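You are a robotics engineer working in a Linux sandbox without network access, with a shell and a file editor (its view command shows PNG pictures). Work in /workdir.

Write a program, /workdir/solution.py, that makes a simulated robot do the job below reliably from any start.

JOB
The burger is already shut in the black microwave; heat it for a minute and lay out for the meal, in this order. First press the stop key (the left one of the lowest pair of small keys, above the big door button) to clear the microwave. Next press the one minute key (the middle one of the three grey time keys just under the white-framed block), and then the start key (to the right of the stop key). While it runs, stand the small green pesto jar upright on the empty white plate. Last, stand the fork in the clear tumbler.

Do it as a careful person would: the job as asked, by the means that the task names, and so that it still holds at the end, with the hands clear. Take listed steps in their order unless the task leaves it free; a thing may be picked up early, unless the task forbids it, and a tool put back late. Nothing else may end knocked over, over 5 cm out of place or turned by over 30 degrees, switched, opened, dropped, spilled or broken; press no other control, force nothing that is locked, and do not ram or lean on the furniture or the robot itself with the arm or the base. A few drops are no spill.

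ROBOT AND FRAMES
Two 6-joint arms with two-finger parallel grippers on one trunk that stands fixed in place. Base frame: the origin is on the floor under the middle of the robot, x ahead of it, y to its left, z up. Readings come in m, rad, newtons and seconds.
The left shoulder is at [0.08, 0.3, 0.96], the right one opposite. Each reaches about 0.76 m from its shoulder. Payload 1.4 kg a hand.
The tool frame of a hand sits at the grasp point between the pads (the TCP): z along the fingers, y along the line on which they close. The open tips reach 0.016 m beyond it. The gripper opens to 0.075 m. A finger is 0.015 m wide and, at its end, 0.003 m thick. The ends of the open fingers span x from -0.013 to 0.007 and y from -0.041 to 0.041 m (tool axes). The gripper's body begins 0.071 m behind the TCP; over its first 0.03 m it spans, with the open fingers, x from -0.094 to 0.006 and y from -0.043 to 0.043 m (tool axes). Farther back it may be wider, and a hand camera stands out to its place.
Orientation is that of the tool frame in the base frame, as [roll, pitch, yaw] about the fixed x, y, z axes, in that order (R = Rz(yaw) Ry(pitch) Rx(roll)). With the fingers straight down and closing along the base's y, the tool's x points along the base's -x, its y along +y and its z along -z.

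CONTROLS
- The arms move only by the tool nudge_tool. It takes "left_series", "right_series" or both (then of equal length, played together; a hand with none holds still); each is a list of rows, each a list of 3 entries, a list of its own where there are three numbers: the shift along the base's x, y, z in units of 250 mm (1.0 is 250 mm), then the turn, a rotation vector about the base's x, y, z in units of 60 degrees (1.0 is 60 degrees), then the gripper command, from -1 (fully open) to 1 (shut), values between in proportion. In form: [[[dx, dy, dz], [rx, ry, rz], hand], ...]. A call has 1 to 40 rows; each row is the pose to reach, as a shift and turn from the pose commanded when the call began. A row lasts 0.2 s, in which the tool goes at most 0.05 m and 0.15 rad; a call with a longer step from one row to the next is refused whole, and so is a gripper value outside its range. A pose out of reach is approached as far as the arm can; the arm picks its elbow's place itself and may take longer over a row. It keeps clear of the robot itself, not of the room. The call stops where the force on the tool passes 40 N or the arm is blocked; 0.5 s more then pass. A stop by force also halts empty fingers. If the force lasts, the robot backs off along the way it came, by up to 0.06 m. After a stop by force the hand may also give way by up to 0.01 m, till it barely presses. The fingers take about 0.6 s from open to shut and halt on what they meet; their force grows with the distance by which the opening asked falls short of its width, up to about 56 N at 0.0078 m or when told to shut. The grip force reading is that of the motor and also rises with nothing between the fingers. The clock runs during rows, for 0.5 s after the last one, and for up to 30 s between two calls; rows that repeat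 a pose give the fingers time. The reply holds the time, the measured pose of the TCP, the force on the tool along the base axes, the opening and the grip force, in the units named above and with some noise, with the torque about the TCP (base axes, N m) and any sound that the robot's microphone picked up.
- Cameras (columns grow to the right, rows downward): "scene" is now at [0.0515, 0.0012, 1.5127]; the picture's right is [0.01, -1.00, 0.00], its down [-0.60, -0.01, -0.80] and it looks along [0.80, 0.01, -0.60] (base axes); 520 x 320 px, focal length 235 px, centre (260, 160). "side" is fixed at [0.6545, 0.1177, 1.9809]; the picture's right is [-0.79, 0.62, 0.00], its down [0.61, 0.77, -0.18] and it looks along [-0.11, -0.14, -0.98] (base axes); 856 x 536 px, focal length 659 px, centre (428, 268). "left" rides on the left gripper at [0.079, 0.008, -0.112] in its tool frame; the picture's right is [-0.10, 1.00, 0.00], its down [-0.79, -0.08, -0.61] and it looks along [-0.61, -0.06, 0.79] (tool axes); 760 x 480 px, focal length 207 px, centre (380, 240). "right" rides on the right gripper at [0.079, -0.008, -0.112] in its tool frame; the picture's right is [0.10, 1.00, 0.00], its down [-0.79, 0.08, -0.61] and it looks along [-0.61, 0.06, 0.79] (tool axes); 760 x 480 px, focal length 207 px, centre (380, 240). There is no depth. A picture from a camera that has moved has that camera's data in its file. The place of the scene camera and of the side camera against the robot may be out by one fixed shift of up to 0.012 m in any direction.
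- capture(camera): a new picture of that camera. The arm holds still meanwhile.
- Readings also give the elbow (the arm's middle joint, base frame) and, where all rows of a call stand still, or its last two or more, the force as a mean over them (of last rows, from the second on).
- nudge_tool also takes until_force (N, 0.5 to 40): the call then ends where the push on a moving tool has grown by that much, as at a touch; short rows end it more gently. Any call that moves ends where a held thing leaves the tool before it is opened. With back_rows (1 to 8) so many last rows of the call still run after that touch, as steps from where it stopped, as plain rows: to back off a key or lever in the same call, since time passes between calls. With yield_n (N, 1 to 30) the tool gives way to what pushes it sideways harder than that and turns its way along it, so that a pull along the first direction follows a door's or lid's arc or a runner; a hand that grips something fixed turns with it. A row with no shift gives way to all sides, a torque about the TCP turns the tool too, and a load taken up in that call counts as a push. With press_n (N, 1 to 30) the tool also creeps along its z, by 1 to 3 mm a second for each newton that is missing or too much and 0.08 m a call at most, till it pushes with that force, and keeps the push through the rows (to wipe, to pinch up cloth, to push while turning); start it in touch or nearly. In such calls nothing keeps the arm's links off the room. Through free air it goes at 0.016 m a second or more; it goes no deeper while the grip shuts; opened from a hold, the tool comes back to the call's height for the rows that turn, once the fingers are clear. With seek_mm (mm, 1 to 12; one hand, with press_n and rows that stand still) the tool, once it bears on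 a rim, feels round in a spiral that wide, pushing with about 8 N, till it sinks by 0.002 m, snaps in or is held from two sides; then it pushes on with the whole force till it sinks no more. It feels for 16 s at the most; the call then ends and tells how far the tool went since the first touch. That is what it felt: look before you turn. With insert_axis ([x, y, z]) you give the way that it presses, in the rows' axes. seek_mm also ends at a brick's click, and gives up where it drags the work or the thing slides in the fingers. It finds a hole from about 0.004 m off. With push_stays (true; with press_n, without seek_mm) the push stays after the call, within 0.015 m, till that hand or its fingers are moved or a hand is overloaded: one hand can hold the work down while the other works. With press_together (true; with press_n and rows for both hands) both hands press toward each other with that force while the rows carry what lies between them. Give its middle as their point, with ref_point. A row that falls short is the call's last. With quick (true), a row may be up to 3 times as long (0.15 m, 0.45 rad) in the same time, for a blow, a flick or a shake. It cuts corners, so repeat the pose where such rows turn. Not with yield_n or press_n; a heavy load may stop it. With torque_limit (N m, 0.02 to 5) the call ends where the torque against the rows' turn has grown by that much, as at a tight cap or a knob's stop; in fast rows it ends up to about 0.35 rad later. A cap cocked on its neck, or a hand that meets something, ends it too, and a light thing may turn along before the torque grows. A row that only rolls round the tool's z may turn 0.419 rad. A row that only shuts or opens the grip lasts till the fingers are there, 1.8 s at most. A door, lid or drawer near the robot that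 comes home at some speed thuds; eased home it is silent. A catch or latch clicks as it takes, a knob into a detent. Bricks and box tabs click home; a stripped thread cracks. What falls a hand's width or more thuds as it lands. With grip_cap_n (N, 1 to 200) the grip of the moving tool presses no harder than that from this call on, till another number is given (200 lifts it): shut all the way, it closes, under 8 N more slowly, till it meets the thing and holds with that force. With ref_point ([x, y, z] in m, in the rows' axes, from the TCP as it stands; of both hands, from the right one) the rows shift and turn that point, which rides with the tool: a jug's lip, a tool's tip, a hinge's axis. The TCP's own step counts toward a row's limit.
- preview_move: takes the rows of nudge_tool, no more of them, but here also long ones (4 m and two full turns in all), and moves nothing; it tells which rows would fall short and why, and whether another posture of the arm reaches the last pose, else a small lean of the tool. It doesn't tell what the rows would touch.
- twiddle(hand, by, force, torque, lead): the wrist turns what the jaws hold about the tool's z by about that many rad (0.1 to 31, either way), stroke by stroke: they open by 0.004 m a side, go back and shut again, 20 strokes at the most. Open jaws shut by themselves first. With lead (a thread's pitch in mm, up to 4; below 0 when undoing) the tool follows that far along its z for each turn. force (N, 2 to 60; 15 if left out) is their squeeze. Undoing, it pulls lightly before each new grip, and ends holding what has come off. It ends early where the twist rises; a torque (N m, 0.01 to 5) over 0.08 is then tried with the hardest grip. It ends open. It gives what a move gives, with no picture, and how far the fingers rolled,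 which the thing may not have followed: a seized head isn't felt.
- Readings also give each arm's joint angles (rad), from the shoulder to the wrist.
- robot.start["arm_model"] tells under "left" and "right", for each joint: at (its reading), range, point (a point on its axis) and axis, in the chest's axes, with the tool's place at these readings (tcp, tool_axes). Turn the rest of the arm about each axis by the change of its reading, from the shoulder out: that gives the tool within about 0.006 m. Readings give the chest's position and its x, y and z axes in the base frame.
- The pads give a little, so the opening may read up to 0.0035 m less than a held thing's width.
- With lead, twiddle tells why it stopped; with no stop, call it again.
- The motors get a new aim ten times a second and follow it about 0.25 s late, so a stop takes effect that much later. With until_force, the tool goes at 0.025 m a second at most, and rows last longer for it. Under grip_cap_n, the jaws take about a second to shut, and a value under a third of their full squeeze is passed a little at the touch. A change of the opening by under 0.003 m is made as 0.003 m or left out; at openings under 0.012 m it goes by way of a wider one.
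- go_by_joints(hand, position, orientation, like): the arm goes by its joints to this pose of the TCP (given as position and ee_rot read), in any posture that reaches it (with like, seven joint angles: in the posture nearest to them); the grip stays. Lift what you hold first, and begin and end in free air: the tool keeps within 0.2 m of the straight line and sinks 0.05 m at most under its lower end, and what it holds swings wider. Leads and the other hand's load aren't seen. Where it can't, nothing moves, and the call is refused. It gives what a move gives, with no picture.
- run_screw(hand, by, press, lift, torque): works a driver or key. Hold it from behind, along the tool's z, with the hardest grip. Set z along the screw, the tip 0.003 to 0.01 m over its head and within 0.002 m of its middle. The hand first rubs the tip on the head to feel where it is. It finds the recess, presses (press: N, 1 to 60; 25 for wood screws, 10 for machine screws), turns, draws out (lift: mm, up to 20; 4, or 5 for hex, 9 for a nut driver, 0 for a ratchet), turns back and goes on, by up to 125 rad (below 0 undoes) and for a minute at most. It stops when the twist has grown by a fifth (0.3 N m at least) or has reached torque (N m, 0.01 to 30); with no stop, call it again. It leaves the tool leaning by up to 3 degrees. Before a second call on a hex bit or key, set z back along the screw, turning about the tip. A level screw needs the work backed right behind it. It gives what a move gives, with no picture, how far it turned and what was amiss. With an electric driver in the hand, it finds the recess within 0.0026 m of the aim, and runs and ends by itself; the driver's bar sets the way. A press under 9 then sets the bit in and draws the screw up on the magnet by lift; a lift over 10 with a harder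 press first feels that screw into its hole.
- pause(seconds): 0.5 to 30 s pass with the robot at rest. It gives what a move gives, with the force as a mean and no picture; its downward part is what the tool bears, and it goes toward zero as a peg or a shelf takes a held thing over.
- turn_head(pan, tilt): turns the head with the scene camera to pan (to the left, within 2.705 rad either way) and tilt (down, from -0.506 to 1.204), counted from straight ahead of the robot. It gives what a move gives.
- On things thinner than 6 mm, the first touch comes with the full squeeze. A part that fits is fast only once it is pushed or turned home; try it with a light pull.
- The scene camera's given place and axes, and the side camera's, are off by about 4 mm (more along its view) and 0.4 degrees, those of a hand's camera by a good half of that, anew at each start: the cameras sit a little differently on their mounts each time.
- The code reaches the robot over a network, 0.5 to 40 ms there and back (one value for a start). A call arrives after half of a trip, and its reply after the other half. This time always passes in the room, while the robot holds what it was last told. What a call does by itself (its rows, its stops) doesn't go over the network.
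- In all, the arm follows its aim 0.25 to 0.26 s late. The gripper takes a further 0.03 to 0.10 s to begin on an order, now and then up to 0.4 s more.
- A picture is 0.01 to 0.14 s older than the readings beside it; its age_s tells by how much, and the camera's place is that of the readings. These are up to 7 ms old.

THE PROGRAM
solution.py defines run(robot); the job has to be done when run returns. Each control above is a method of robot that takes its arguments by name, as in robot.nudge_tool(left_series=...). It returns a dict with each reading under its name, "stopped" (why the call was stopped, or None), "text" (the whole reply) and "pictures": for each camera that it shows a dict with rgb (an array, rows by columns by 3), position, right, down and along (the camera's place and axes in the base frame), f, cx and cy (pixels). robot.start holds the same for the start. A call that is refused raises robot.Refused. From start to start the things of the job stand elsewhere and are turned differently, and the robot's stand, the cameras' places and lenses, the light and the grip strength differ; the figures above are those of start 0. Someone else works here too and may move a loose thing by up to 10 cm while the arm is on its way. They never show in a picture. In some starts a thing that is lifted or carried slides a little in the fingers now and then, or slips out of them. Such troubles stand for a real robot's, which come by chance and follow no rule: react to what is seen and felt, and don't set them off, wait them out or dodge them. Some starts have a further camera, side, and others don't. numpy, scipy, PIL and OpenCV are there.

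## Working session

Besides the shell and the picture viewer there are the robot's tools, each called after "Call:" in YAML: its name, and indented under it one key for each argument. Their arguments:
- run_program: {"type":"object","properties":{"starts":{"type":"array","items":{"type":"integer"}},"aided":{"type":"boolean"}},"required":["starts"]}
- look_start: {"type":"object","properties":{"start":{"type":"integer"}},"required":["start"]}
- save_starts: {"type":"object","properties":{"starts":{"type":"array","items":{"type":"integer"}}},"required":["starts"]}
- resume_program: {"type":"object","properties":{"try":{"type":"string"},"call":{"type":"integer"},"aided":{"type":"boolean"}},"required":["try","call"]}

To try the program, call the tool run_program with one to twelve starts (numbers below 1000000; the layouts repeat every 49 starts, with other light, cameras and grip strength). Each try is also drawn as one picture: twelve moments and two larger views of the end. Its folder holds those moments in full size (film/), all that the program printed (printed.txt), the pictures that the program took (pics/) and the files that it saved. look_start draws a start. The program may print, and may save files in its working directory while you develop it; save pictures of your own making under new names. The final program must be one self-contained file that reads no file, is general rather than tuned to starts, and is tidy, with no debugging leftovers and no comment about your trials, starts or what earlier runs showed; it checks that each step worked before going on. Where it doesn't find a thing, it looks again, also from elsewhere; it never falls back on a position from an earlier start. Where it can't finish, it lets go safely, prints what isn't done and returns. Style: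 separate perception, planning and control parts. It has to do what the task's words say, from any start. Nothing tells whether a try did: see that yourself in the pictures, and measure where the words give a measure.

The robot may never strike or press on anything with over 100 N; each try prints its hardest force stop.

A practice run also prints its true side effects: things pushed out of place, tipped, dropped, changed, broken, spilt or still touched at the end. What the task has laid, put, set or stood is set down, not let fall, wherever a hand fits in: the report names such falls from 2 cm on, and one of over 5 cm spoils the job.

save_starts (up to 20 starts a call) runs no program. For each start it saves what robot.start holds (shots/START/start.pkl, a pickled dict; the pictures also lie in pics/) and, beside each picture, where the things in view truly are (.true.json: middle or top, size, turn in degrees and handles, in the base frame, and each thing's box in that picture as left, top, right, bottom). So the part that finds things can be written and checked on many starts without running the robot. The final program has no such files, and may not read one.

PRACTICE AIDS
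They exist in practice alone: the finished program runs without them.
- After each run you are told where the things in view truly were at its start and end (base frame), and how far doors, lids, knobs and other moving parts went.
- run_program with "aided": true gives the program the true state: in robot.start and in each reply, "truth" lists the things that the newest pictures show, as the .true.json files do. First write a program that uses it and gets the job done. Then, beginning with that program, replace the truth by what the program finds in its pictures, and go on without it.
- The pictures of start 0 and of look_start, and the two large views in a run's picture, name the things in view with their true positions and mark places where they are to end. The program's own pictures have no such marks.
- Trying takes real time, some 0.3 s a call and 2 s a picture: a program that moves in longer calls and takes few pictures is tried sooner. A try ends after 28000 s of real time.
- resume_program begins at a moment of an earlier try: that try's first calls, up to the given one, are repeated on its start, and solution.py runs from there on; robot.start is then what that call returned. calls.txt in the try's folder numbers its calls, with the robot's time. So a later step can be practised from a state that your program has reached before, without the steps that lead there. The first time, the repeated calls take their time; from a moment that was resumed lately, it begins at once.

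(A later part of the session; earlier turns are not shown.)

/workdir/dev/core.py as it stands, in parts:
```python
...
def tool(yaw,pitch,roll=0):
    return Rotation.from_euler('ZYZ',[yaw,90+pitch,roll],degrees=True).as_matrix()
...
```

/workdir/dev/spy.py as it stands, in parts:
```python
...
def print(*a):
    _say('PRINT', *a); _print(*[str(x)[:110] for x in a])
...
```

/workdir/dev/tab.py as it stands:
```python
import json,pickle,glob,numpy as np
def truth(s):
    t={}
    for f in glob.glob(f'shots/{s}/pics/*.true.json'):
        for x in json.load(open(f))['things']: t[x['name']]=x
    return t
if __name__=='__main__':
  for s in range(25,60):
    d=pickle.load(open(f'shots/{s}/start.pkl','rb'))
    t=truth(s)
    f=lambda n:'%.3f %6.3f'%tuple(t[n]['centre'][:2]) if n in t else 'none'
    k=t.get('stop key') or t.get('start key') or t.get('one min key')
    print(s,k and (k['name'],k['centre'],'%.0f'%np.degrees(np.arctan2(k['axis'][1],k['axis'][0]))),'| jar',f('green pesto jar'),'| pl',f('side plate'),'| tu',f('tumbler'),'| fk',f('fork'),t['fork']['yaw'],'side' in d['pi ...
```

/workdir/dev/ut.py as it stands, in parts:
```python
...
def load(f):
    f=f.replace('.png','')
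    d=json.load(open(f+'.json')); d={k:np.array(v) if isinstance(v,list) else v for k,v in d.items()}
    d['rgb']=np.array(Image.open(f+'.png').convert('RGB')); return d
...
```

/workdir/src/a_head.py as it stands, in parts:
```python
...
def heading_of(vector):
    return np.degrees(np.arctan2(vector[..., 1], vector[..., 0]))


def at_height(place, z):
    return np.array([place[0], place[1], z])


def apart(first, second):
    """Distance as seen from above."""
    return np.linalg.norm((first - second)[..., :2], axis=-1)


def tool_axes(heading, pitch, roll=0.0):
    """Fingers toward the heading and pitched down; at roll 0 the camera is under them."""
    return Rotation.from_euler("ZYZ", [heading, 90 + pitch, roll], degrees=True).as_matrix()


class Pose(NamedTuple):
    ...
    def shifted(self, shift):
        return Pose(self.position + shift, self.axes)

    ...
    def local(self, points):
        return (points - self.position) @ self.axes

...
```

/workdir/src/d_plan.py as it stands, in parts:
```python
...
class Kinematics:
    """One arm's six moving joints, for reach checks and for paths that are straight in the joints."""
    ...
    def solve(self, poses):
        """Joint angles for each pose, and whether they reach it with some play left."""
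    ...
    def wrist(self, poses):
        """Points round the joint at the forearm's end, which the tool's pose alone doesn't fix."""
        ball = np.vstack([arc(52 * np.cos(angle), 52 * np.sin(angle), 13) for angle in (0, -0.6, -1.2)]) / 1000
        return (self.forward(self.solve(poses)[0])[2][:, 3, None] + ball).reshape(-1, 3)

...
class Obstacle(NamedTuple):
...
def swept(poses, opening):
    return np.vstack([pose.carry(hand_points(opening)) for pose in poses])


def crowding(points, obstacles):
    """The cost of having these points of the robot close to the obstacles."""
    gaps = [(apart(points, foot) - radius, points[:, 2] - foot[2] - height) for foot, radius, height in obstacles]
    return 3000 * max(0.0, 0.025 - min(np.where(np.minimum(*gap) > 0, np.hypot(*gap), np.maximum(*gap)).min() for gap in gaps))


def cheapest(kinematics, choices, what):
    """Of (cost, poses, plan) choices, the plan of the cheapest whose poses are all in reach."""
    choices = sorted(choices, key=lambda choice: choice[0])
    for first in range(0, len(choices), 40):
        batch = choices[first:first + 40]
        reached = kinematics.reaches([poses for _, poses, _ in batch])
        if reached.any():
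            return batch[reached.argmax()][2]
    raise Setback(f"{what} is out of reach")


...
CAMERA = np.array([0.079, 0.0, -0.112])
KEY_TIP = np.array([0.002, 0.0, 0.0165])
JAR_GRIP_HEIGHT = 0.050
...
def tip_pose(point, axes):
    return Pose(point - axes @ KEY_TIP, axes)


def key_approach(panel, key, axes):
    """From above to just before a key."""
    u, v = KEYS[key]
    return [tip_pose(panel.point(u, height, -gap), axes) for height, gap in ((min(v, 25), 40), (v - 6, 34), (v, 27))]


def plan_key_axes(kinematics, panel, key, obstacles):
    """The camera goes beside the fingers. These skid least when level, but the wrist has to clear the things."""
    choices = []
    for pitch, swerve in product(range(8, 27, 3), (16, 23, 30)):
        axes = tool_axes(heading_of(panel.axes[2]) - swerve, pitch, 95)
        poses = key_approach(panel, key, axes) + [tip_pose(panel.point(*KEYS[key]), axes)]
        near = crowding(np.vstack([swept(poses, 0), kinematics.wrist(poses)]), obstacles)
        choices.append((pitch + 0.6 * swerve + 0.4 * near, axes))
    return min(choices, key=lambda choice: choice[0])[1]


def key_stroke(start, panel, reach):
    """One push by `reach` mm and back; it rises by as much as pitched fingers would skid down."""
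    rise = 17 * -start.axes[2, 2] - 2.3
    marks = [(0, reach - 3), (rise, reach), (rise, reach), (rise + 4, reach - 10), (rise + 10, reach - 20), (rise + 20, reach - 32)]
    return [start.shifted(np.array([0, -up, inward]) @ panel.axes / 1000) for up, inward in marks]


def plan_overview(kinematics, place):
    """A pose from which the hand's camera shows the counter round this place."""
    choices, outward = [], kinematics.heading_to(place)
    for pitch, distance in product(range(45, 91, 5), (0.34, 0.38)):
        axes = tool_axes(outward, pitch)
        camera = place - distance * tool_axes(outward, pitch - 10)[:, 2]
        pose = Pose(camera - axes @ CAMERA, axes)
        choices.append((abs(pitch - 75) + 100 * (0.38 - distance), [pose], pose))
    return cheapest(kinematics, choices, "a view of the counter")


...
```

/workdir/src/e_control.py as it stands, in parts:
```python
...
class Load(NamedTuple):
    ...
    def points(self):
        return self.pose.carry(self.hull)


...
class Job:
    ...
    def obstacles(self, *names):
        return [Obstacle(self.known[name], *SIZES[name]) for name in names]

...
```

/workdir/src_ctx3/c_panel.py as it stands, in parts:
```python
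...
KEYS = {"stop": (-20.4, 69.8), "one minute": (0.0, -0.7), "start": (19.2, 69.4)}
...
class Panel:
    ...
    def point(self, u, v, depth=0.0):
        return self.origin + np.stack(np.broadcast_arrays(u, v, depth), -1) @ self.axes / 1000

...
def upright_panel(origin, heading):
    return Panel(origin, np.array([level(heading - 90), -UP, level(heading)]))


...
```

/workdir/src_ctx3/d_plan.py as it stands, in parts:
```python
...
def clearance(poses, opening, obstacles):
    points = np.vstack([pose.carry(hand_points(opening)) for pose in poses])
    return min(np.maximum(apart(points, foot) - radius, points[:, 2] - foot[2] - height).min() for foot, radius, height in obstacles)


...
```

```bash
cd /workdir; cat src/c_panel.py; cat dev/spy.py; cat dev/lg.sh; cat dev/show.py; cat build.py
```

```text
# ======================================================================================
# Perception: the microwave's panel
# ======================================================================================

# Places on the panel are in mm: to the right of and down from the one minute key.
KEYS = {"stop": (-20.4, 69.8), "one minute": (0.0, -0.7), "start": (19.2, 69.4)}
DISPLAY_HEIGHT = 0.23       # over the counter
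DIGITS = [(-13.1, -83.7), (-5.6, -83.7), (4.8, -83.7), (12.2, -83.7)]
SEGMENTS = np.array([(0.4, -4.6), (2.5, -2.3), (2.1, 2.3), (-0.4, 4.6), (-2.5, 2.3), (-2.1, -2.3), (0, 0)])
GLYPHS = {" ": "", "0": "abcdef", "1": "bc", "2": "abdeg", "3": "abcdg", "4": "bcfg", "5": "acdfg", "6": "acdefg",
          "7": "abc", "8": "abcdefg", "9": "abcdfg", "E": "adefg", "n": "ceg", "d": "bcdeg", "P": "abefg"}
PANEL_SPAN = (-40, -106, 40, 98)
PANEL_PATCHES = np.array([(u, v) for u in (-20, 20) for v in (-88, -68, -46, -27, -8, 24, 52, 72)])
PANEL_BOXES = [     # left, top, right, bottom, shade
    (-31.8, -97.3, 31.6, -69.6, 65), (-24.4, -92.4, 24, -73.8, 28),                         # display
    (-31.6, -62.6, 32, -47, 65), (-24, -58, -12, -51.4, 90), (12, -58, 27, -51.4, 90),      # top keys
    (-31.7, -41.7, 32, -11.6, 180), (-30.1, -40.1, 30.4, -13.2, 32),                        # white-framed block
    (-31, -27.4, 31, -25.8, 150), (-10, -28, 10, -25.2, 100),
    (-27, -36.4, -13, -33, 90), (-5, -38, 6, -31, 75), (16, -38, 25, -31, 75),
    (-28, -22.5, -12, -15, 75), (-5, -22.5, 5, -15, 75), (16, -22.5, 26, -15, 75),
    (-31.6, -8, 31.6, 21.8, 65), (-26.5, -3, -15, 0.8, 100), (-4.5, -3, 5, 0.8, 100),       # time and power keys
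    (15.5, -3, 27, 0.8, 100), (-11.5, 12.5, 12, 16.5, 100),
    (-32.4, 26.6, 31, 56.6, 65), (-26.5, 47.4, -6.5, 51, 95), (7.5, 47.4, 26.5, 51, 95),    # lower keys
    (-32.4, 62.2, -8.4, 77.4, 160), (-30.8, 63.8, -10, 75.8, 35), (-25, 65.4, -15.6, 74.2, 75),     # stop
    (7.2, 61.8, 31.2, 77, 160), (8.8, 63.4, 29.5, 75.2, 35), (12, 65, 26, 73.8, 75),        # start
    (16, 81.8, 30.5, 92.2, 85)]


@dataclass
class Panel:
    origin: np.ndarray
    axes: np.ndarray        # rows: right, down, inward
    score: float = 0.0

    def point(self, u, v, depth=0.0):
        return self.origin + np.stack(np.broadcast_arrays(u, v, depth), -1) @ self.axes / 1000

    def locate(self, point):
        return 1000 * self.axes @ (point - self.origin)


def upright_panel(origin, heading):
    return Panel(origin, np.array([level(heading - 90), -UP, level(heading)]))


def panel_grid(step, pad=0):
    left, top, right, bottom = PANEL_SPAN
    return np.meshgrid(np.arange(left - pad, right + pad + 1e-6, step), np.arange(top - pad, bottom + pad + 1e-6, step))


def even_contrast(image, fine, coarse):
    detail = blur(image, fine) - blur(image, coarse)
    return detail / np.sqrt(blur(detail ** 2, 2 * coarse) + 9)


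@cache
def panel_drawing(step, fine, coarse):
    u, v = panel_grid(step)
    drawing = np.full(u.shape, 20, np.float32)
    for left, top, right, bottom, shade in PANEL_BOXES:
        across = ramp(np.minimum(u - left, right - u), -step / 2, step / 2)
        drawing += (shade - drawing) * across * ramp(np.minimum(v - top, bottom - v), -step / 2, step / 2)
    return even_contrast(drawing, fine, coarse)


def best_match(image, template):
    """Where the template fits best, to a fraction of a pixel, and how well."""
    scores = cv2.matchTemplate(image, template, cv2.TM_CCOEFF_NORMED)
    row, column = np.unravel_index(scores.argmax(), scores.shape)
    place = np.array([column, row], float)
    if 0 < row < scores.shape[0] - 1 and 0 < column < scores.shape[1] - 1:
        for axis, (a, b, c) in enumerate((scores[row, column - 1:column + 2], scores[row - 1:row + 2, column])):
            place[axis] += (a - c) / (2 * (a - 2 * b + c) - 1e-9)
    return place, float(scores[row, column])


def search_panel(view, guesses, pad):
    """The best of these guesses, each slid within its own plane by up to `pad` mm."""
    step, grey, found = 2.0, blur(view.grey, 0.6), []
    for guess in guesses:
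        face = even_contrast(view.sample(grey, guess.point(*panel_grid(step, pad))), 1, 4)
        place, score = best_match(face, panel_drawing(step, 1, 4))
        found.append(Panel(guess.point(*(place * step - pad)), guess.axes, score))
    return max(found, key=lambda panel: panel.score)


def find_panel(view):
    """The panel from afar, under its glowing display; None if there is no such glow."""
    red, green, blue = np.moveaxis(view.rgb, 2, 0)
    glow = (green > 1.4 * blue + 10) & (green > red) & (green > 80) & (cv2.medianBlur(view.rgb.astype(np.uint8), 15)[..., 1] < 80)
    guesses = []
    for pixel in cv2.connectedComponentsWithStats(cv2.dilate(glow.astype(np.uint8), np.ones((3, 5))))[3][1:]:
        ray = view.ray(pixel)
        origin = view.position + ray * (COUNTER + DISPLAY_HEIGHT - view.position[2]) / ray[2] + DIGITS[0][1] / 1000 * UP
        if ray[2] < 0 and apart(origin, view.position) < 1.05:
            guesses += [upright_panel(origin, heading_of(ray) + slant) for slant in (-25, 0, 25)]
    return search_panel(view, guesses, 16) if guesses else None


def refine_panel(view, panel):
    """Fits all six degrees of freedom to the places where the panel's patches show from near."""
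    step, half = 0.5, 32
    drawing = panel_drawing(step, 2, 10)
    for pad in (6, 2):
        face = even_contrast(view.sample(view.grey, panel.point(*panel_grid(step, pad))), 1.5, 10)
        wide = half + 2 * int(pad / step)
        matches = [best_match(face[y - half:y + wide, x - half:x + wide], drawing[y - half:y + half, x - half:x + half])
                   for x, y in ((PANEL_PATCHES - PANEL_SPAN[:2]) / step).astype(int)]
        pixels = view.project(panel.point(*(PANEL_PATCHES + [place * step - pad for place, _ in matches]).T))
        weights = ramp(np.array([score for _, score in matches]), 0.35, 0.75)

        def moved(change, start=panel):
            return Panel(start.origin + change[:3] / 1000, start.axes @ turn(change[3:] / 100).T)

        def misfit(change):
            errors = view.project(moved(change).point(*PANEL_PATCHES.T)) - pixels
            return np.r_[(errors * weights[:, None]).ravel(), 0.01 * change]

        panel = moved(least_squares(misfit, np.zeros(6), loss="cauchy", f_scale=0.7).x)
        fitting = np.linalg.norm(view.project(panel.point(*PANEL_PATCHES.T)) - pixels, axis=1) < 1.5
        panel.score = float(np.mean(weights * fitting))
    return panel


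def track_panel(view, panel):
    """The panel in a hand's picture, from a place that may be a few centimetres and degrees off."""
    fit = refine_panel(view, panel)
    if fit.score < 0.7:
        heading = heading_of(panel.axes[2])
        guesses = [upright_panel(panel.point(0, 0, depth), heading + slant)
                   for depth in range(-48, 49, 12) for slant in (-24, -12, 0, 12, 24)]
        found = refine_panel(view, refine_panel(view, search_panel(view, guesses, 60)))
        fit = max(fit, found, key=lambda candidate: candidate.score)
    return fit


def read_display(view, panel):
    """The four characters that the display shows, without the colon."""
    lit = np.array([[segment in segments for segment in "abcdefg"] for segments in GLYPHS.values()])
    shifts = np.stack(np.meshgrid(*[np.linspace(-1.2, 1.2, 9)] * 2), -1).reshape(-1, 1, 2)
    spots = shifts + (np.array(DIGITS)[:, None] + SEGMENTS).reshape(-1, 2)
    glow = view.sample(view.rgb[..., 1] - 0.7 * view.rgb[..., 2], panel.point(spots[..., 0], spots[..., 1]))
    glow = ramp(glow, np.percentile(glow, 5), np.percentile(glow, 98) + 1).reshape(-1, 4, 1, 7)
    errors = ((glow - lit) ** 2).sum(axis=3)
    best = errors[errors.min(axis=2).sum(axis=1).argmin()]
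    return "".join(list(GLYPHS)[index] for index in best.argmin(axis=1))




# ---------------- dev only
import pickle as _pickle, time as _time, traceback as _tb, sys as _sys
_LOG = []; _OUT = []; _T = {}; _ARMS = {}
_ai = Arm.__init__
def _ai2(s, m, side): _ai(s, m, side); _ARMS[side] = s
Arm.__init__ = _ai2
def _say(*a): _OUT.append(' '.join(str(x) for x in a))
def _v(x, k=1000, f='%.0f'): return '(' + ' '.join(f % (k * y) for y in x) + ')'
class _Spy:
    def __init__(s, r): s._r = r; s.start = r.start; s.Refused = r.Refused; s.last = r.start; s._t(r.start)
    def _t(s, r, quiet=False):
        for x in r.get('truth') or []:
            if x['name'] in ('green pesto jar', 'side plate', 'tumbler', 'fork'):
                o = _T.get(x['name'])
                if o and not (quiet and x['name'] == ('fork' if len(quiet[0].load.hull) > 20 else 'green pesto jar')) and np.linalg.norm(np.subtract(o['centre'], x['centre'])) > .004: _say('   TRUE', x['name'], _v(x['centre']), 'yaw', x.get('yaw'), 'tilt', x.get('tilt'), x.get('foot_top_z'))
                if not o or np.linalg.norm(np.subtract(o['centre'], x['centre'])) > .004: _T[x['name']] = x
    def __getattr__(s, n):
        def call(**k):
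            r = getattr(s._r, n)(**k)
            fr = _sys._getframe(1); names = []
            while fr and len(names) < 9: names.append(fr.f_code.co_name); fr = fr.f_back
            tag = '/'.join([x for x in names[::-1] if x not in ('move', 'follow', 'go', 'shift', 'run', '_run', 'picture') and not x.startswith('<')][-2:])
            if n == 'capture':
                if 'heard' in r.get('text', ''): _say('   CAPTURE', [l for l in r['text'].split('\n') if 'heard' in l])
                s._t(r); _LOG.append(dict(tag=tag, cam=k['camera'], pic=r['pictures'][k['camera']], truth=dict(_T), last={a: b for a, b in s.last.items() if a not in ('pictures', 'truth')}, line=len(_OUT), load={h: (tuple(A.load.pose), A.load.hull) for h, A in _ARMS.items() if A.load is not None}))
            else:
                s.last = r
                extra = [l[:330] for l in r['text'].split('\n') if l and not l.startswith(('left_', 'right_', 'chest', 'head ', 'clock', 'right joints', 'left joints', 'left_mean'))]
                o = '%.1f %s' % (r['clock'], tag)
                for h in ('left', 'right'):
                    if h + '_series' in k:
                        o += ' %s n%d d%s p%s F%s w%.0f' % (h[0].upper(), len(k[h + '_series']), _v(k[h + '_series'][-1][0], 250, '%.1f'), _v(r[h + '_position'], 1000, '%.1f'), _v(r[h + '_wrist_force'], 1), 1000 * r[h + '_gripper_width'])
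                        A = _ARMS.get(h)
                        if A is not None:
                            o += ' lag%.0f' % (1000 * (r[h + '_position'][2] - A.aim.position[2]) - 250 * k[h + '_series'][-1][0][2])
                            if A.load is not None:
                                P = Pose(np.array(r[h + '_position']), Rotation.from_euler('xyz', r[h + '_ee_rot']).as_matrix())
                                for x in r.get('truth') or []:
                                    if x['name'] == ('fork' if len(A.load.hull) > 20 else 'green pesto jar'): o += ' in' + _v(P.local(np.array(x['centre']))) + ' tilt%s/p%.0f' % (x.get('tilt'), -np.degrees(np.arcsin(P.axes[2, 2])))
                _say(o, *extra); s._t(r, [A for A in _ARMS.values() if A.load is not None and A.width > .002])
            return r
        return call
def _wrap(name, show):
    f = globals()[name]
    def g(*a, **k):
        r = f(*a, **k); t = show(r, *a, **k)
        if t: _say('   #%d' % (len(_LOG) - 1), name, t)
        return r
    globals()[name] = g
def _sight(r, n):
    t = _T.get(n); e = '' if not t else ' err' + _v(r.place[:2] - t['centre'][:2]) + (' %.0f' % ((r.heading - t['yaw'] + 180) % 360 - 180) if n == 'fork' else '')
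    _LOG[-1].setdefault('seen', []).append((n, r.place, r.heading, r.score))
    return '%s %s %.2f %s%s%s' % (_LOG[-1]['cam'], n[-7:], r.score, _v(r.place), ' h%.0f' % r.heading if n == 'fork' else '', e)
_wrap('find_round', lambda r, v, m, *a, **k: _sight(r, {'jar_shape': 'green pesto jar', 'plate_shape': 'side plate', 'tumbler_shape': 'tumbler'}[m.__name__]))
_wrap('track_round', lambda r, v, m, *a, **k: _sight(r, {'jar_shape': 'green pesto jar', 'plate_shape': 'side plate', 'tumbler_shape': 'tumbler'}[m.__name__]))
_wrap('find_fork', lambda r, *a, **k: _sight(r, 'fork'))
_wrap('track_fork', lambda r, *a, **k: _sight(r, 'fork') if _sys._getframe(2).f_code.co_name != 'find_fork' else None)
_rd = read_display
def read_display(*a):
    r = _rd(*a); _OUT[-1] += ' ' + repr(r); return r
_wrap('camera_offset', lambda r, *a: '%s %.2f' % (_v(r[0], 1000, '%.1f'), r[1]))
_wrap('plan_fork_grip', lambda r, *a: str(r))
_wrap('track_panel', lambda r, v, p: '%.2f tip%s' % (r.score, _v(r.locate(Pose(np.array(_S.last['right_position']), Rotation.from_euler('xyz', _S.last['right_ee_rot']).as_matrix()).carry(KEY_TIP)), 1, '%.1f')))
_wrap('find_standing_fork', lambda r, *a: '%.2f' % r)
_wrap('plan_key_axes', lambda r, *a: '%s p%.0f h%.0f' % (a[2], -np.degrees(np.arcsin(r[2, 2])), heading_of(r[:, 2])))
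_wrap('find_held_fork', lambda r, v, H, h: '%.2f mid%s was%s rot%s' % (r[0], _v(r[1].position), _v(h.position), _v(np.degrees(turn_between(h.axes, r[1].axes)), 1)))
_print = print
def print(*a):
    _say('PRINT', *a); _print(*[str(x)[:110] for x in a])
_run = run
def run(robot):
    global _S
    _S = _Spy(robot); _LOG.clear(); _OUT.clear(); _T.clear(); _S._t(robot.start)
    np.set_printoptions(precision=3, suppress=True, linewidth=200)
    try: _run(_S)
    except Exception: _say('EXC ' + ' '.join(l.strip().split(', in ')[-1] for l in _tb.format_exc().split('\n') if 'File' in l) + ' ' + _tb.format_exc().strip().split('\n')[-1]); print(_tb.format_exc().strip().split('\n')[-1][:150])
    _pickle.dump(_LOG, open('log.pkl', 'wb')); open('log.txt', 'w').write('\n'.join(_OUT) + '\n')
#!/bin/bash
# lg.sh run:start from_regex [n]  -> compact log
r=${1%%:*}; s=${1##*:}; f=$(printf "/workdir/runs/%03d_start%s/log.txt" $r $s)
sed -n "/$2/,\$p" $f | head -${3:-40} | sed -E 's/find_round |track_round |find_fork |track_fork /f /; s/ForkGrip//; s/^ +//; s/[a-z_]+\///; s/; the commanded.*//; s/approached as far as the arm can: //; s/ \(1 is at the shoulder\)//; s/ yaw/ y/; s/([0-9])\.[0-9]([ )])/\1\2/g' | cut -c1-190
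import sys,pickle,glob; sys.path[:0]=['/workdir','/workdir/dev']
import numpy as np,cv2
exec(''.join(open(f).read() for f in sorted(glob.glob('/workdir/src/*.py'))))
from mont import mont
def rundir(r):
    a,b=r.split(':'); return glob.glob(f'/workdir/runs/{int(a):03d}_start{b}')[0]
_c={}
def log(r):
    if r not in _c: _c.clear(); _c[r]=pickle.load(open(rundir(r)+'/log.pkl','rb'))
    return _c[r]
def pose(l,h): return Pose(np.array(l['last'][h+'_position']),Rotation.from_euler('xyz',l['last'][h+'_ee_rot']).as_matrix())
def mkview(l,r=None):
    if l['cam'] in('scene','side'):
        v=View(l['pic'])
        for h in('left','right'):
            a=Arm.__new__(Arm); a.side=h; a.machine=type('M',(),dict(readings=l['last']))
            for p in a.parts(): v.hide(p)
        return v
    h=l['cam']; p=dict(l['pic']); P=pose(l,h)
    if r:
        import re
        o=re.findall(r'camera_offset \((.*?)\)',open(rundir(r)+'/log.txt').read())[h=='right']
        p['position']=p['position']+P.axes@np.array(o.split(),float)/1000
    return hand_view(p,*P,l['last'][h+'_gripper_width'])
def image(l,r=None,mask=False):
    v=mkview(l,r); im=(255*(v.rgb/255)**.75).astype(np.uint8)
    if mask: im[v.free<.5,2]=160
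    for n,p,h,sc in l.get('seen',[]):
        sh=fork_shape() if n=='fork' else {'g':jar_shape,'s':plate_shape,'t':tumbler_shape}[n[0]](apart(p,v.position))
        for q in v.project(p+sh[0][0].points[::2]@turn(np.radians(h)*UP).T):
            if abs(q).max()<2000: cv2.circle(im,tuple(q.round().astype(int)),0,(255,0,0),-1)
    if l['cam']=='scene': im=cv2.resize(im[40:290,60:456],(760,480),interpolation=cv2.INTER_CUBIC)
    return im
if __name__=='__main__':
    # show.py cols scale run:start i j k run:start i ...
    ims=[]
    for a in sys.argv[3:]:
        if ':' in a: r=a
        else:
            im=image(log(r)[int(a.rstrip('m'))],r,a.endswith('m')); cv2.putText(im,r+' #'+a,(5,470),0,.7,(255,255,0),2); ims.append(im)
    mont(ims,'/workdir/m1.png',int(sys.argv[1]),float(sys.argv[2]))
import sys,glob
s=''.join(open(f).read() for f in sorted(glob.glob('/workdir/src/*.py')))
for a in sys.argv[1:]:
    if a.endswith('.py'): s+='\n'+open(a).read()
if 'final' not in sys.argv: s+=open('/workdir/dev/spy.py').read()
open('/workdir/solution.py','w').write(s); compile(s,'s','exec')
```

```bash
cd /workdir; cat dev/t_key.py; dev/lg.sh 13:124 'take_jar/grip\|grip/set_fingers' 22
```

```text
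import sys,pickle,time,glob; sys.path[:0]=['/workdir','/workdir/dev']
exec(''.join(open(f).read() for f in sorted(glob.glob('/workdir/src/*.py'))))
from tab import truth
out=[]
for s in range(49):
    d=pickle.load(open(f'shots/{s}/start.pkl','rb')); T=truth(s); R=Kinematics(d,'right')
    jar=at_height(T['green pesto jar']['centre'],.9)
    for k,n in (('stop','stop key'),('start','start key'),('one minute','one min key')):
        if n in T: pan=upright_panel(np.array(T[n]['centre']),-16); pan=upright_panel(pan.point(-KEYS[k][0],-KEYS[k][1],-1.5),-16); break
    else: continue
    o='%d'%s; ob=[Obstacle(jar,.03,.09)]; t=time.time()
    for k in KEYS:
        a=plan_key_axes(R,pan,k,ob); Q=key_approach(pan,k,a)+[tip_pose(pan.point(*KEYS[k]),a)]
        c=crowding(np.vstack([swept(Q,0),R.wrist(Q)]),ob)
        o+=' %.0f/%.0f%s'%(-np.degrees(np.arcsin(a[2,2])),-16-heading_of(a[:,2]),'(%.0f)'%(25-c/3) if c>15 else '')
    out.append(o.replace('/16','')+' e%.1f'%R.solve(Q[-1:])[0][0,2])
print(' | '.join(out),time.time()-t)sed: -e expression #1, char 12: extra characters after command
```

View /workdir/start0/pics/000_side.png

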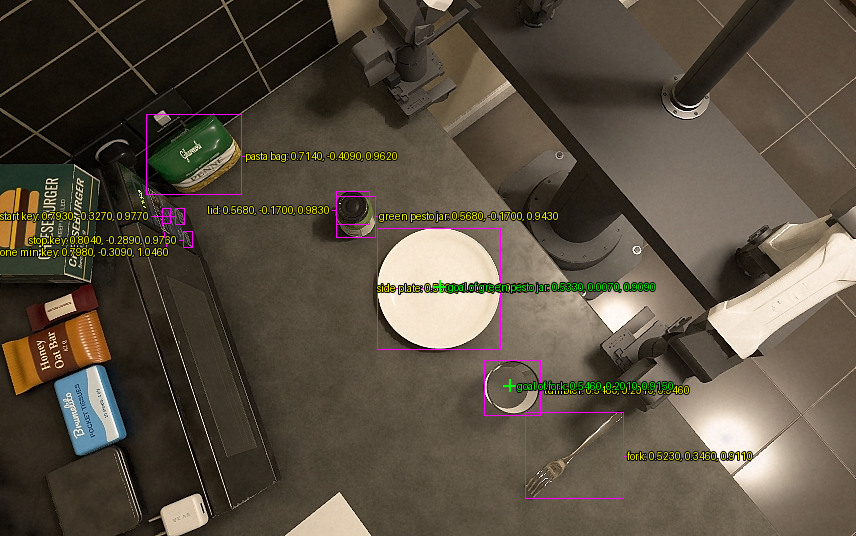

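```bash
cd /workdir; dev/lg.sh 13:124 'set_fingers' 18; cat > dev/t_key.py <<'E'
import sys,pickle,time,glob; sys.path[:0]=['/workdir','/workdir/dev']
exec(''.join(open(f).read() for f in sorted(glob.glob('/workdir/src/*.py'))))
from tab import truth
def gap(points, obstacles):
    gaps = [(apart(points, foot) - radius, points[:, 2] - foot[2] - height) for foot, radius, height in obstacles]
    return min(np.where(np.minimum(*gap) > 0, np.hypot(*gap), np.maximum(*gap)).min() for gap in gaps)
for s in range(49):
    d=pickle.load(open(f'shots/{s}/start.pkl','rb')); T=truth(s); R=Kinematics(d,'right')
    jar=at_height(T['green pesto jar']['centre'],.9)
    for k,n in (('stop','stop key'),('start','start key'),('one minute','one min key')):
        if n in T: pan=upright_panel(np.array(T[n]['centre']),-16); pan=upright_panel(pan.point(-KEYS[k][0],-KEYS[k][1],-1.5),-16); break
    else: continue
    ob=[Obstacle(jar,.03,.09)]; o='%d P%.0f,%.0f J%.0f,%.0f pl%.0f,%.0f'%(s,*(100*pan.origin[:2]),*(100*jar[:2]),*(100*np.array(T['side plate']['centre'][:2])))
    for p in (8,14,20):
        g=[]
        for k in ('stop','start'):
            gg=[]
            for sw in (16,23,30):
                a=tool_axes(-16-sw,p,95); Q=key_approach(pan,k,a)+[tip_pose(pan.point(*KEYS[k]),a)]
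                gg.append(gap(np.vstack([swept(Q,0),R.wrist(Q)]),ob))
            g.append(max(gg))
        o+=' %.0f'%(1000*min(g))
    if min(g)<.035: print(o)
for x,y in((.804,-.309),(.754,-.309),(.804,-.209),(.804,-.259)):
    pan=upright_panel(np.array([x,y,1.046]),-16)
    print(x,y,[[ '%.2f'%R.solve([tip_pose(pan.point(*KEYS[k],3),tool_axes(-16-sw,p,95))])[0][0,2] for p in (8,14,20)] for k in KEYS for sw in (16,30)])
E
OMP_NUM_THREADS=1 python dev/t_key.py | tr -d "'" | cut -c1-200
```

```text
41 set_fingers R n2 d(0 0 0) p(582 -241 945) F(-5 -2 0) w57 lag2
43 steer R n5 d(0 0 60) p(574 -243 971) F(-4 -1 -6) w57 lag-33 in(6 -1 -1) tilt6/p41
44 steer R n1 d(7 2 14) p(584 -240 1002) F(-6 -2 -4) w57 lag-17 in(5 -2 -1) tilt4/p40
44 steer R n1 d(-2 -0 -16) p(579 -242 984) F(0 -1 -2) w57 lag-19 in(6 -1 -2) tilt5/p41
#25 f scene e plate 0.98 (611 -91 900) err(3 -4)
47 steer R n7 d(35 154 2) p(626 -90 1005) F(-6 -3 1) w50 lag0 in(48 -10 24) tilt14/p37
#26 f right e plate 0.93 (610 -85 900) err(2 2)
48 steer R n2 d(-11 9 -34) p(628 -81 1005) F(5 -0 9) w50 lag34 in(49 -12 23) tilt11/p32
49 lower R n3 d(0 0 -16) p(636 -78 1004) F(6 1 8) w50 lag50 in(50 -12 17) tilt15/p28
50 lower R n3 d(0 0 -16) p(641 -77 1004) F(2 -2 7) w50 lag65 in(50 -11 12) tilt17/p26
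52 set_fingers R n2 d(0 0 0) p(627 -80 966) F(-3 -3 2) w75 lag28
TRUE green pesto jar (620 -98 949) y 51 tilt 0 [0.906, 0.992]
53 place_jar R n6 d(-90 -41 145) p(527 -117 1079) F(0 0 -3) w75 lag-5
TRUE green pesto jar (614 -98 949) y 35 tilt 0 [0.906, 0.992]
#27 f right sto jar 0.83 (619 -93 909) err(5 5)
#27 f right e plate 0.70 (605 -82 900) err(-3 5)
56 park R n8 d(-224 -213 115) p(300 -332 1203) F(1 5 4) w75 lag3
#28 f scene tumbler 0.56 (529 109 900) err(-0 -3)
0 P80,-31 J57,-17 pl53,1 -11 4 27
4 P75,-31 J50,-16 pl49,2 -4 5 28
5 P80,-31 J54,-21 pl58,1 -18 8 29
7 P80,-41 J56,-26 pl53,-10 -8 4 27
8 P80,-31 J52,-21 pl59,2 -16 9 32
12 P80,-31 J59,-25 pl55,3 -17 -7 7
13 P75,-36 J51,-34 pl49,-2 -6 9 16
14 P80,-36 J52,-25 pl53,-4 -22 6 30
18 P80,-41 J60,-29 pl45,-6 -19 -2 10
19 P80,-31 J54,-27 pl59,-11 -6 6 35
23 P80,-31 J51,-21 pl46,4 -15 9 33
25 P80,-41 J54,-31 pl46,-7 -23 2 24
26 P80,-31 J58,-24 pl61,-9 -11 -1 9
28 P80,-31 J59,-20 pl47,-0 -16 -2 10
29 P80,-41 J50,-36 pl54,-17 -7 11 33
31 P80,-31 J60,-15 pl56,4 7 8 28
32 P75,-41 J51,-29 pl44,-10 -13 2 24
33 P75,-41 J55,-36 pl52,-12 -13 -11 -2
36 P80,-31 J59,-26 pl47,2 -7 -2 3
37 P80,-31 J60,-20 pl49,2 -19 -7 10
39 P80,-31 J55,-18 pl47,2 -12 4 26
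40 P80,-31 J59,-15 pl57,3 4 6 28
43 P80,-31 J56,-27 pl54,3 -12 7 16
46 P80,-31 J53,-26 pl51,3 -18 6 34
47 P80,-31 J58,-22 pl48,1 -22 -1 10
0.804 -0.309 [[0.91, 0.80, 0.58], [0.40, 0.40, 0.53], [0.85, 0.66, 0.21], [0.24, 0.59, 0.53], [1.06, 0.97, 0.82], [0.78, 0.61, 0.23]]
0.754 -0.309 [[1.35, 1.28, 1.18], [1.13, 1.03, 0.87], [1.31, 1.20, 1.06], [1.09, 0.94, 0.70], [1.45, 1.39, 1.30], [1.28, 1.19, 1.07]]
0.804 -0.209 [[0.59, 0.24, 0.57], [0.53, 0.53, 0.53], [0.55, 0.36, 0.10], [0.53, 0.53, 0.03], [0.90, 0.79, 0.56], [0.24, 0.57, 0.53]]
0.804 -0.259 [[0.80, 0.66, 0.24], [0.48, 0.53, 0.53], [0.75, 0.51, 0.47], [0.52, 0.53, 0.53], [1.01, 0.91, 0.74], [0.63, 0.24, 0.55]]
```

```bash
cd /workdir; cat > dev/t_key2.py <<'E'
import sys,pickle,time,glob; sys.path[:0]=['/workdir','/workdir/dev']
exec(''.join(open(f).read() for f in sorted(glob.glob('/workdir/src/*.py'))))
from tab import truth
def gap(points, obstacles):
    gaps = [(apart(points, foot) - radius, points[:, 2] - foot[2] - height) for foot, radius, height in obstacles]
    return min(np.where(np.minimum(*gap) > 0, np.hypot(*gap), np.maximum(*gap)).min() for gap in gaps)
C=list(product((11,14,17,20),(95,75,60)));G=[];E=[]
for s in range(49):
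    d=pickle.load(open(f'shots/{s}/start.pkl','rb')); T=truth(s); R=Kinematics(d,'right')
    jar=at_height(T['green pesto jar']['centre'],.9)
    for k,n in (('stop','stop key'),('start','start key'),('one minute','one min key')):
        if n in T: pan=upright_panel(np.array(T[n]['centre']),-16); pan=upright_panel(pan.point(-KEYS[k][0],-KEYS[k][1],-1.5),-16); break
    else: print('no',s); continue
    ob=[Obstacle(jar,.03,.09)]; row=[];er=[]
    for p,r in C:
        g=[]
        for k in ('stop','start'):
            a=tool_axes(-32,p,r); Q=key_approach(pan,k,a)+[tip_pose(pan.point(*KEYS[k]),a)]
            g.append(gap(np.vstack([swept(Q,0),R.wrist(Q)]),ob))
        row.append(min(g)); er.append(R.solve([tip_pose(pan.point(*KEYS['stop'],3),a)])[0][0,2])
    G.append(row);E.append(er)
G=np.array(G);E=np.array(E)
for i,c in enumerate(C): print(c,'<10:',(G[:,i]<.01).sum(),'<20:',(G[:,i]<.02).sum(),'elbow min %.2f'%E[:,i].min())
E
OMP_NUM_THREADS=1 python dev/t_key2.py; for s in 98 99 100 110 124 131 134 145; do echo $s $(grep -h plan_key_axes runs/013_start$s/log.txt | sed -E 's/.*plan_key_axes //; s/one minute/1m/') $(grep -c 'push R' runs/013_start$s/log.txt); done
```

```text
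no 41
(11, 95) <10: 34 <20: 38 elbow min 0.94
(11, 75) <10: 29 <20: 33 elbow min 0.87
(11, 60) <10: 8 <20: 29 elbow min 0.79
(14, 95) <10: 31 <20: 34 elbow min 0.88
(14, 75) <10: 8 <20: 29 elbow min 0.80
(14, 60) <10: 1 <20: 9 elbow min 0.69
(17, 95) <10: 10 <20: 31 elbow min 0.81
(17, 75) <10: 1 <20: 8 elbow min 0.69
(17, 60) <10: 0 <20: 1 elbow min 0.53
(20, 95) <10: 9 <20: 10 elbow min 0.71
(20, 75) <10: 1 <20: 4 elbow min 0.54
(20, 60) <10: 0 <20: 1 elbow min 0.24
98 stop p23 h-35 1m p8 h-35 start p20 h-35 15
99 stop p26 h-32 stop p26 h-32 stop p23 h-32 1m p8 h-32 start p20 h-32 28
100 stop p17 h-33 1m p8 h-33 start p8 h-33 15
110 stop p23 h-32 1m p8 h-32 start p23 h-32 15
124 stop p20 h-32 1m p8 h-32 start p23 h-32 15
131 stop p26 h-32 1m p8 h-32 start p26 h-32 15
134 stop p11 h-34 stop p11 h-37 stop p8 h-49 1m p11 h-35 start p20 h-34 23
145 stop p26 h-33 stop p26 h-33 stop p26 h-33 stop p26 h-34 stop p26 h-34 stop p26 h-34 stop p26 h-34 1m p8 h-34 start p23 h-33 42
```

```bash
cd /workdir; cp -r src src_ctx4
OMP_NUM_THREADS=1 python - <<'E'
import sys,pickle,glob
exec(''.join(open(f).read() for f in sorted(glob.glob('/workdir/src/*.py'))))
d=pickle.load(open('shots/0/start.pkl','rb')); R=Kinematics(d,'right')
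print(R.tool.local(R.points).round(3)); print((R.axes@R.tool.axes).round(2)); print(R.limits)
E
dev/lg.sh 13:134 'plan_key_axes' 16; grep -h "leant" runs/013_start*/log.txt | cut -c1-250 | head -4
```

```text
[[ 0.246  0.002 -0.035]
 [ 0.226  0.002 -0.076]
 [ 0.189 -0.    -0.338]
 [-0.044 -0.    -0.24 ]
 [-0.084 -0.    -0.166]
 [-0.044  0.    -0.131]]
[[-0.   -0.01 -1.  ]
 [-0.    1.   -0.01]
 [-0.    1.   -0.01]
 [-0.    1.   -0.01]
 [ 1.    0.   -0.  ]
 [-0.    0.    1.  ]]
[[-2.58309  3.01942]
 [-1.53589  2.05949]
 [ 0.03491  3.05433]
 [-1.53589  1.53589]
 [ 0.03491  3.10669]
 [-2.05949  2.05949]]
#6 plan_key_axes stop p11 h-34
11 push R n6 d(111 24 -128) p(761 -275 995) F(-11 -1 2) w0 lag22
#7 track_panel 0.93 tip(-16 49 -26) '1756'
13 push R n3 d(13 -0 -17) p(776 -273 1000) F(-7 -1 5) w0 lag44 the right wrist leant on something, up to 5 N
TRUE green pesto jar (598 -264 946) y -172 tilt 10 [0.898, 0.994]
#8 track_panel 0.92 tip(-22 42 -12) '1756'
14 push R n3 d(4 -3 -23) p(782 -271 1010) F(-3 1 8) w0 lag78 the right wrist leant on something, up to 9 N
#9 track_panel 0.87 tip(-26 29 -6) '1756'
16 push R n2 d(1 -4 -19) p(785 -268 1027) F(0 1 -0) w0 lag114 the right wrist leant on something, up to 13 N stops so far: 1 stopped in row 2 (right hand): the arm was blocked (hand on somet
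TRUE green pesto jar (594 -264 943) y 175 tilt 0 [0.9, 0.986]
PRINT Setback: a move was cut short: stopped in row 2 (right hand): the arm was blocked (hand on something outside)
17 set_fingers R n2 d(0 0 0) p(785 -268 1027) F(-0 1 1) w0 lag0 stops so far: 1
18 steer R n3 d(-50 32 0) p(739 -239 1012) F(12 1 -3) w0 lag-16 the right wrist leant on something, up to 6 N stops so far: 1
TRUE green pesto jar (577 -256 943) y -175 tilt 0 [0.9, 0.986]
22 park R n17 d(-435 -93 172) p(301 -333 1195) F(0 -3 0) w0 lag-5 stops so far: 1
25 travel R n13 d(349 27 -97) p(647 -305 1090) F(-5 -1 -1) w0 lag-12 stops so far: 1
13.3 press/push R n3 d(13.2 -0.9 -17.4) p(776.2 -273.7 1000.9) F(-7 -1 5) w0 lag44 the right wrist leant on something, up to 5 N
14.6 press/push R n3 d(4.5 -3.9 -23.5) p(782.8 -271.7 1010.8) F(-3 1 8) w0 lag78 the right wrist leant on something, up to 9 N
16.4 press/push R n2 d(1.7 -4.0 -19.5) p(785.8 -268.5 1027.1) F(0 1 -0) w0 lag114 the right wrist leant on something, up to 13 N stops so far: 1 stopped in row 2 (right hand): the arm was blocked (hand on something outside); the commanded pose is now
18.4 withdraw/steer R n3 d(-50.8 32.0 0.8) p(739.0 -239.0 1012.0) F(12 1 -3) w0 lag-16 the right wrist leant on something, up to 6 N stops so far: 1
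```

```bash
cd /workdir; python - <<'E'
import re
p='src/d_plan.py'; s=open(p).read()
old=s[s.index('def crowding('):s.index('def cheapest(')]
new='''def clearance(points, obstacles):
    gaps = [(apart(points, foot) - radius, points[:, 2] - foot[2] - height) for foot, radius, height in obstacles]
    return min(np.where(np.minimum(*gap) > 0, np.hypot(*gap), np.maximum(*gap)).min() for gap in gaps)


def crowding(points, obstacles):
    """The cost of having these points of the robot close to the obstacles."""
    return 3000 * max(0.0, 0.025 - clearance(points, obstacles))


'''
s=s.replace(old,new)
old=s[s.index('def plan_key_axes('):s.index('def plan_overview(')]
new='''def plan_key_axes(kinematics, panel, key, obstacles):
    """The camera goes beside the fingers. These skid least with the wrist low, but it has to clear the things.

    The panel is truly upright, so its seeming tilt is the error of the hand's readings.
    """
    upright, choices = upright_panel(panel.origin, heading_of(panel.axes[2])), []
    for pitch, roll in product(range(8, 21, 3), (95, 75, 60)):
        axes = tool_axes(heading_of(panel.axes[2]) - 16, pitch, roll)
        poses = key_approach(upright, key, axes) + [tip_pose(upright.point(*KEYS[key]), axes)]
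        cost = pitch - 0.25 * roll + 0.4 * crowding(np.vstack([swept(poses, 0), kinematics.wrist(poses)]), obstacles)
        axes = panel.axes.T @ upright.axes @ axes
        choices.append((cost, [tip_pose(panel.point(*KEYS[key], 10), axes)], axes))
    return cheapest(kinematics, choices, f"the {key} key")


def key_stroke(start, panel, reach):
    """One push by `reach` mm and back; it rises by as much as the fingers would skid down under a high wrist."""
    rise = -0.07 * (start.axes @ WRIST * 1000) @ panel.axes[1] - 2
    marks = [(0, reach - 3), (rise, reach), (rise, reach), (rise + 4, reach - 10), (rise + 10, reach - 20), (rise + 20, reach - 32)]
    return [start.shifted(np.array([0, -up, inward]) @ panel.axes / 1000) for up, inward in marks]


'''
s=s.replace(old,new)
s=s.replace('KEY_TIP = np','WRIST = np.array([-0.044, 0.0, -0.24])\nKEY_TIP = np')
open(p,'w').write(s)
E
cat > dev/t_key.py <<'E'
import sys,pickle,time,glob; sys.path[:0]=['/workdir','/workdir/dev']
exec(''.join(open(f).read() for f in sorted(glob.glob('/workdir/src/*.py'))))
from tab import truth
out=[]
for s in range(49):
    d=pickle.load(open(f'shots/{s}/start.pkl','rb')); T=truth(s); R=Kinematics(d,'right')
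    jar=at_height(T['green pesto jar']['centre'],.9)
    for k,n in (('stop','stop key'),('start','start key'),('one minute','one min key')):
        if n in T: pan=upright_panel(np.array(T[n]['centre']),-16); pan=upright_panel(pan.point(-KEYS[k][0],-KEYS[k][1],-1.5),-16); break
    else: continue
    o='%d'%s; ob=[Obstacle(jar,.03,.09)]; t=time.time()
    for k in ('stop','start'):
        a=plan_key_axes(R,pan,k,ob); Q=key_approach(pan,k,a)+[tip_pose(pan.point(*KEYS[k]),a)]
        c=1000*clearance(np.vstack([swept(Q,0),R.wrist(Q)]),ob); e=Rotation.from_matrix(a).as_euler('ZYZ',degrees=True)
        o+=' %.0f/%.0f%s'%(e[1]-90,e[2],'(%.0f)'%c if c<20 else '')
    out.append(o.replace('/95',''))
print(' | '.join(out),time.time()-t)
E
OMP_NUM_THREADS=1 python dev/t_key.py; cat dev/exp_keys.py
```

```text
0 20 8 | 1 20 17 | 2 14 8 | 3 8 8 | 4 20 8 | 5 20 20 | 6 14 14 | 7 20 8 | 8 20 20 | 9 20 20 | 10 14 14 | 11 17 8 | 12 17/75(13) 20/60 | 13 17/75 14/60 | 14 20 20 | 15 8 8 | 16 8 8 | 17 8 8 | 18 14/60(15) 14/75 | 19 20 17/75 | 20 8 8 | 21 20 20 | 22 17 14 | 23 20 20 | 24 8 8 | 25 20 20 | 26 17/75(19) 20/60 | 27 20 20 | 28 14/60(13) 20 | 29 20 20 | 30 8 8 | 31 11/60 8 | 32 20 20 | 33 20/60(15) 17/75(11) | 34 8 8 | 35 14 14 | 36 14/60(19) 20/60 | 37 20(10) 17/75 | 38 20 20 | 39 20 8/75 | 40 20 8 | 42 8 8 | 43 17/75 20/75 | 44 20 14 | 45 17 14 | 46 20 20 | 47 17/75(11) 17/60 | 48 8 8 0.33861780166625977
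def run(robot):
    job = Job(robot); m = job.machine; arm = job.right
    arms, start = (job.left, job.right), robot.start
    looks = [arm.finger_look(start["pictures"]["right"])]
    job.park(*arms)
    arm.camera_offset = camera_offset(looks + [arm.finger_look(m.picture("right"))])[0]
    job.face_panel()
    def secs(t):
        try: return int(t[:2].strip() or 0) * 60 + int(t[2:])
        except ValueError: return -999
    def tipnow():
        shown = job.see_panel(); return job.panel.locate(arm.pose.carry(KEY_TIP)), shown
    last = [0, m.clock]
    def one(key, pitch, d, up, hold, look=False):
        target = np.array(KEYS[key]); axes = tool_axes(heading_of(job.panel.axes[2]) - 16, pitch, 95)
        arm.go(*(tip_pose(job.panel.point(*target, depth), axes) for depth in (-54, -46, -38)))
        for _ in range(8):
            tip, shown = tipnow()
            miss, gap = target - (0, 1.2) - tip[:2], -tip[2]
            if gap < 4.5: break
            arm.shift(np.r_[miss * (0.9 if gap > 8 else 0.5), max(1.3, 0.55 * gap)] @ job.panel.axes / 1000, step=0.01)
        A = job.panel.axes / 1000; a = arm.aim
        pre = a.shifted(np.r_[0, 0, gap] @ A); deep = a.shifted(np.r_[0, -up, gap + d] @ A)
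        back = [deep.shifted(np.r_[0, -4 * k, -12 * k] @ A) for k in (1, 2, 3)]
        inn = None
        if look:
            arm.follow([pre, deep]); c = m.heard('click'); inn = tipnow()[0]; F = arm.reading('wrist_force'); arm.follow(back); c = (c, m.heard('click'))
        else:
            arm.follow([pre, deep] + [deep] * hold + back); c = m.heard('click')
        after, shown = tipnow()
        s = secs(shown); n = (s - max(0, last[0] - (m.clock - last[1]))) / 60; last[:] = s, m.clock
        _say('RES', key, 'pitch', pitch, 'd', d, 'up', up, 'hold', hold, 'pre', _v(tip - np.r_[target, 0], 1, '%.1f'), 'in', None if inn is None else _v(inn - np.r_[target, 0], 1, '%.1f') + _v(F, 1), 'click', c, repr(shown), 'n %.1f' % n, 'elbow %.2f' % arm.reading('joint angles')[3])
    for pitch in (20, 10):
        for d, up, hold, look in [(2, 0, 1, True), (3, 0, 1, True), (3, 4, 1, True), (5, 6, 1, True), (2, 0, 1, False), (3, 0, 0, False), (3, 0, 1, False), (3, 4, 1, False), (4, 4, 0, False), (4, 4, 1, False), (5, 6, 1, False)]:
            one('start', pitch, d, up, hold, look)
```

```bash
cd /workdir; for s in 98 99 100 110 124 131 134 145; do echo $s $(grep -h 'plan_fork_grip' runs/013_start$s/log.txt | sed -E 's/.*ForkGrip//; s/tines_down=//; s/tilt=//; s/lean=//') $(grep -h 'find_held_fork' runs/013_start$s/log.txt | sed -E 's/.*find_held_fork//'| head -1) $(grep -h 'place_fork/travel' runs/013_start$s/log.txt | sed -E 's/.* w/w/'| head -1); done; dev/lg.sh 13:100 'plan_fork_grip' 14
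```

```text
98 (False, 15, 0) 0.95 mid(11 -0 16) was(11 -0 13) rot(0 -15 -2) w6 lag-4 in(1 0 -3) tilt28/p45
99 (True, 30, 0) 0.92 mid(35 0 -0) was(32 0 -3) rot(-0 3 -0) w8 lag-0 in(27 -1 -14) tilt13/p46
100 (False, 20, 0) (False, 0, 0) 0.92 mid(7 -0 20) was(10 -0 16) rot(1 -21 -1) w6 lag-3 in(7 -1 9) tilt46/p46
110 (True, 0, -5) 0.85 mid(30 -0 23) was(33 -1 16) rot(0 -14 0) w9 lag-3 in(38 1 8) tilt44/p46
124 (True, 0, 0) 0.86 mid(35 -0 14) was(33 -0 16) rot(-0 1 -0) w8 lag-2 in(39 -2 5) tilt43/p46
131 (True, 0, 0) 0.75 mid(34 -0 23) was(33 -0 16) rot(-1 -5 0) w9 lag-4 in(38 -3 1) tilt42/p46
134 (True, 15, 0) 0.75 mid(36 -1 13) was(34 0 7) rot(2 -11 -1) w9 lag-12 in(39 -7 -10) tilt28/p47 stops so far: 1
145 (False, 10, 0) 0.87 mid(1 -1 20) was(11 0 14) rot(2 -32 -1) w6 lag-4 in(7 2 5) tilt33/p46 stops so far: 2, the hardest at 40 N
#30 plan_fork_grip (tines_down=False, tilt=20, lean=0)
65 travel L n3 d(25 -7 -93) p(390 214 1020) F(1 1 3) w32 lag4
#31 f left fork 0.88 (453 192 900) h342 err(11 -0) 1
#31 f left fork 0.64 (480 183 900) h342 err(38 -9) 1
#31 f left fork 0.87 (471 185 900) h343 err(29 -7) 2
68 steer L n4 d(46 -17 -56) p(433 198 960) F(-4 2 -1) w32 lag0
#32 f left fork 0.90 (456 188 900) h342 err(14 -4) 1
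#32 f left fork 0.31 (459 243 900) h342 err(17 51) 1
#32 f left fork 0.42 (459 244 900) h346 err(17 52) 5
71 steer L n2 d(21 -10 -25) p(454 189 936) F(-6 1 -1) w32 lag0
#33 f left fork 0.91 (457 186 900) h341 err(15 -6) -0
#33 f left fork 0.35 (555 235 900) h186 err(113 43) -155
#33 f left fork 0.40 (562 229 900) h176 err(120 37) -165
74 steer L n1 d(5 -4 -9) p(461 185 926) F(-8 2 -2) w32 lag1
```

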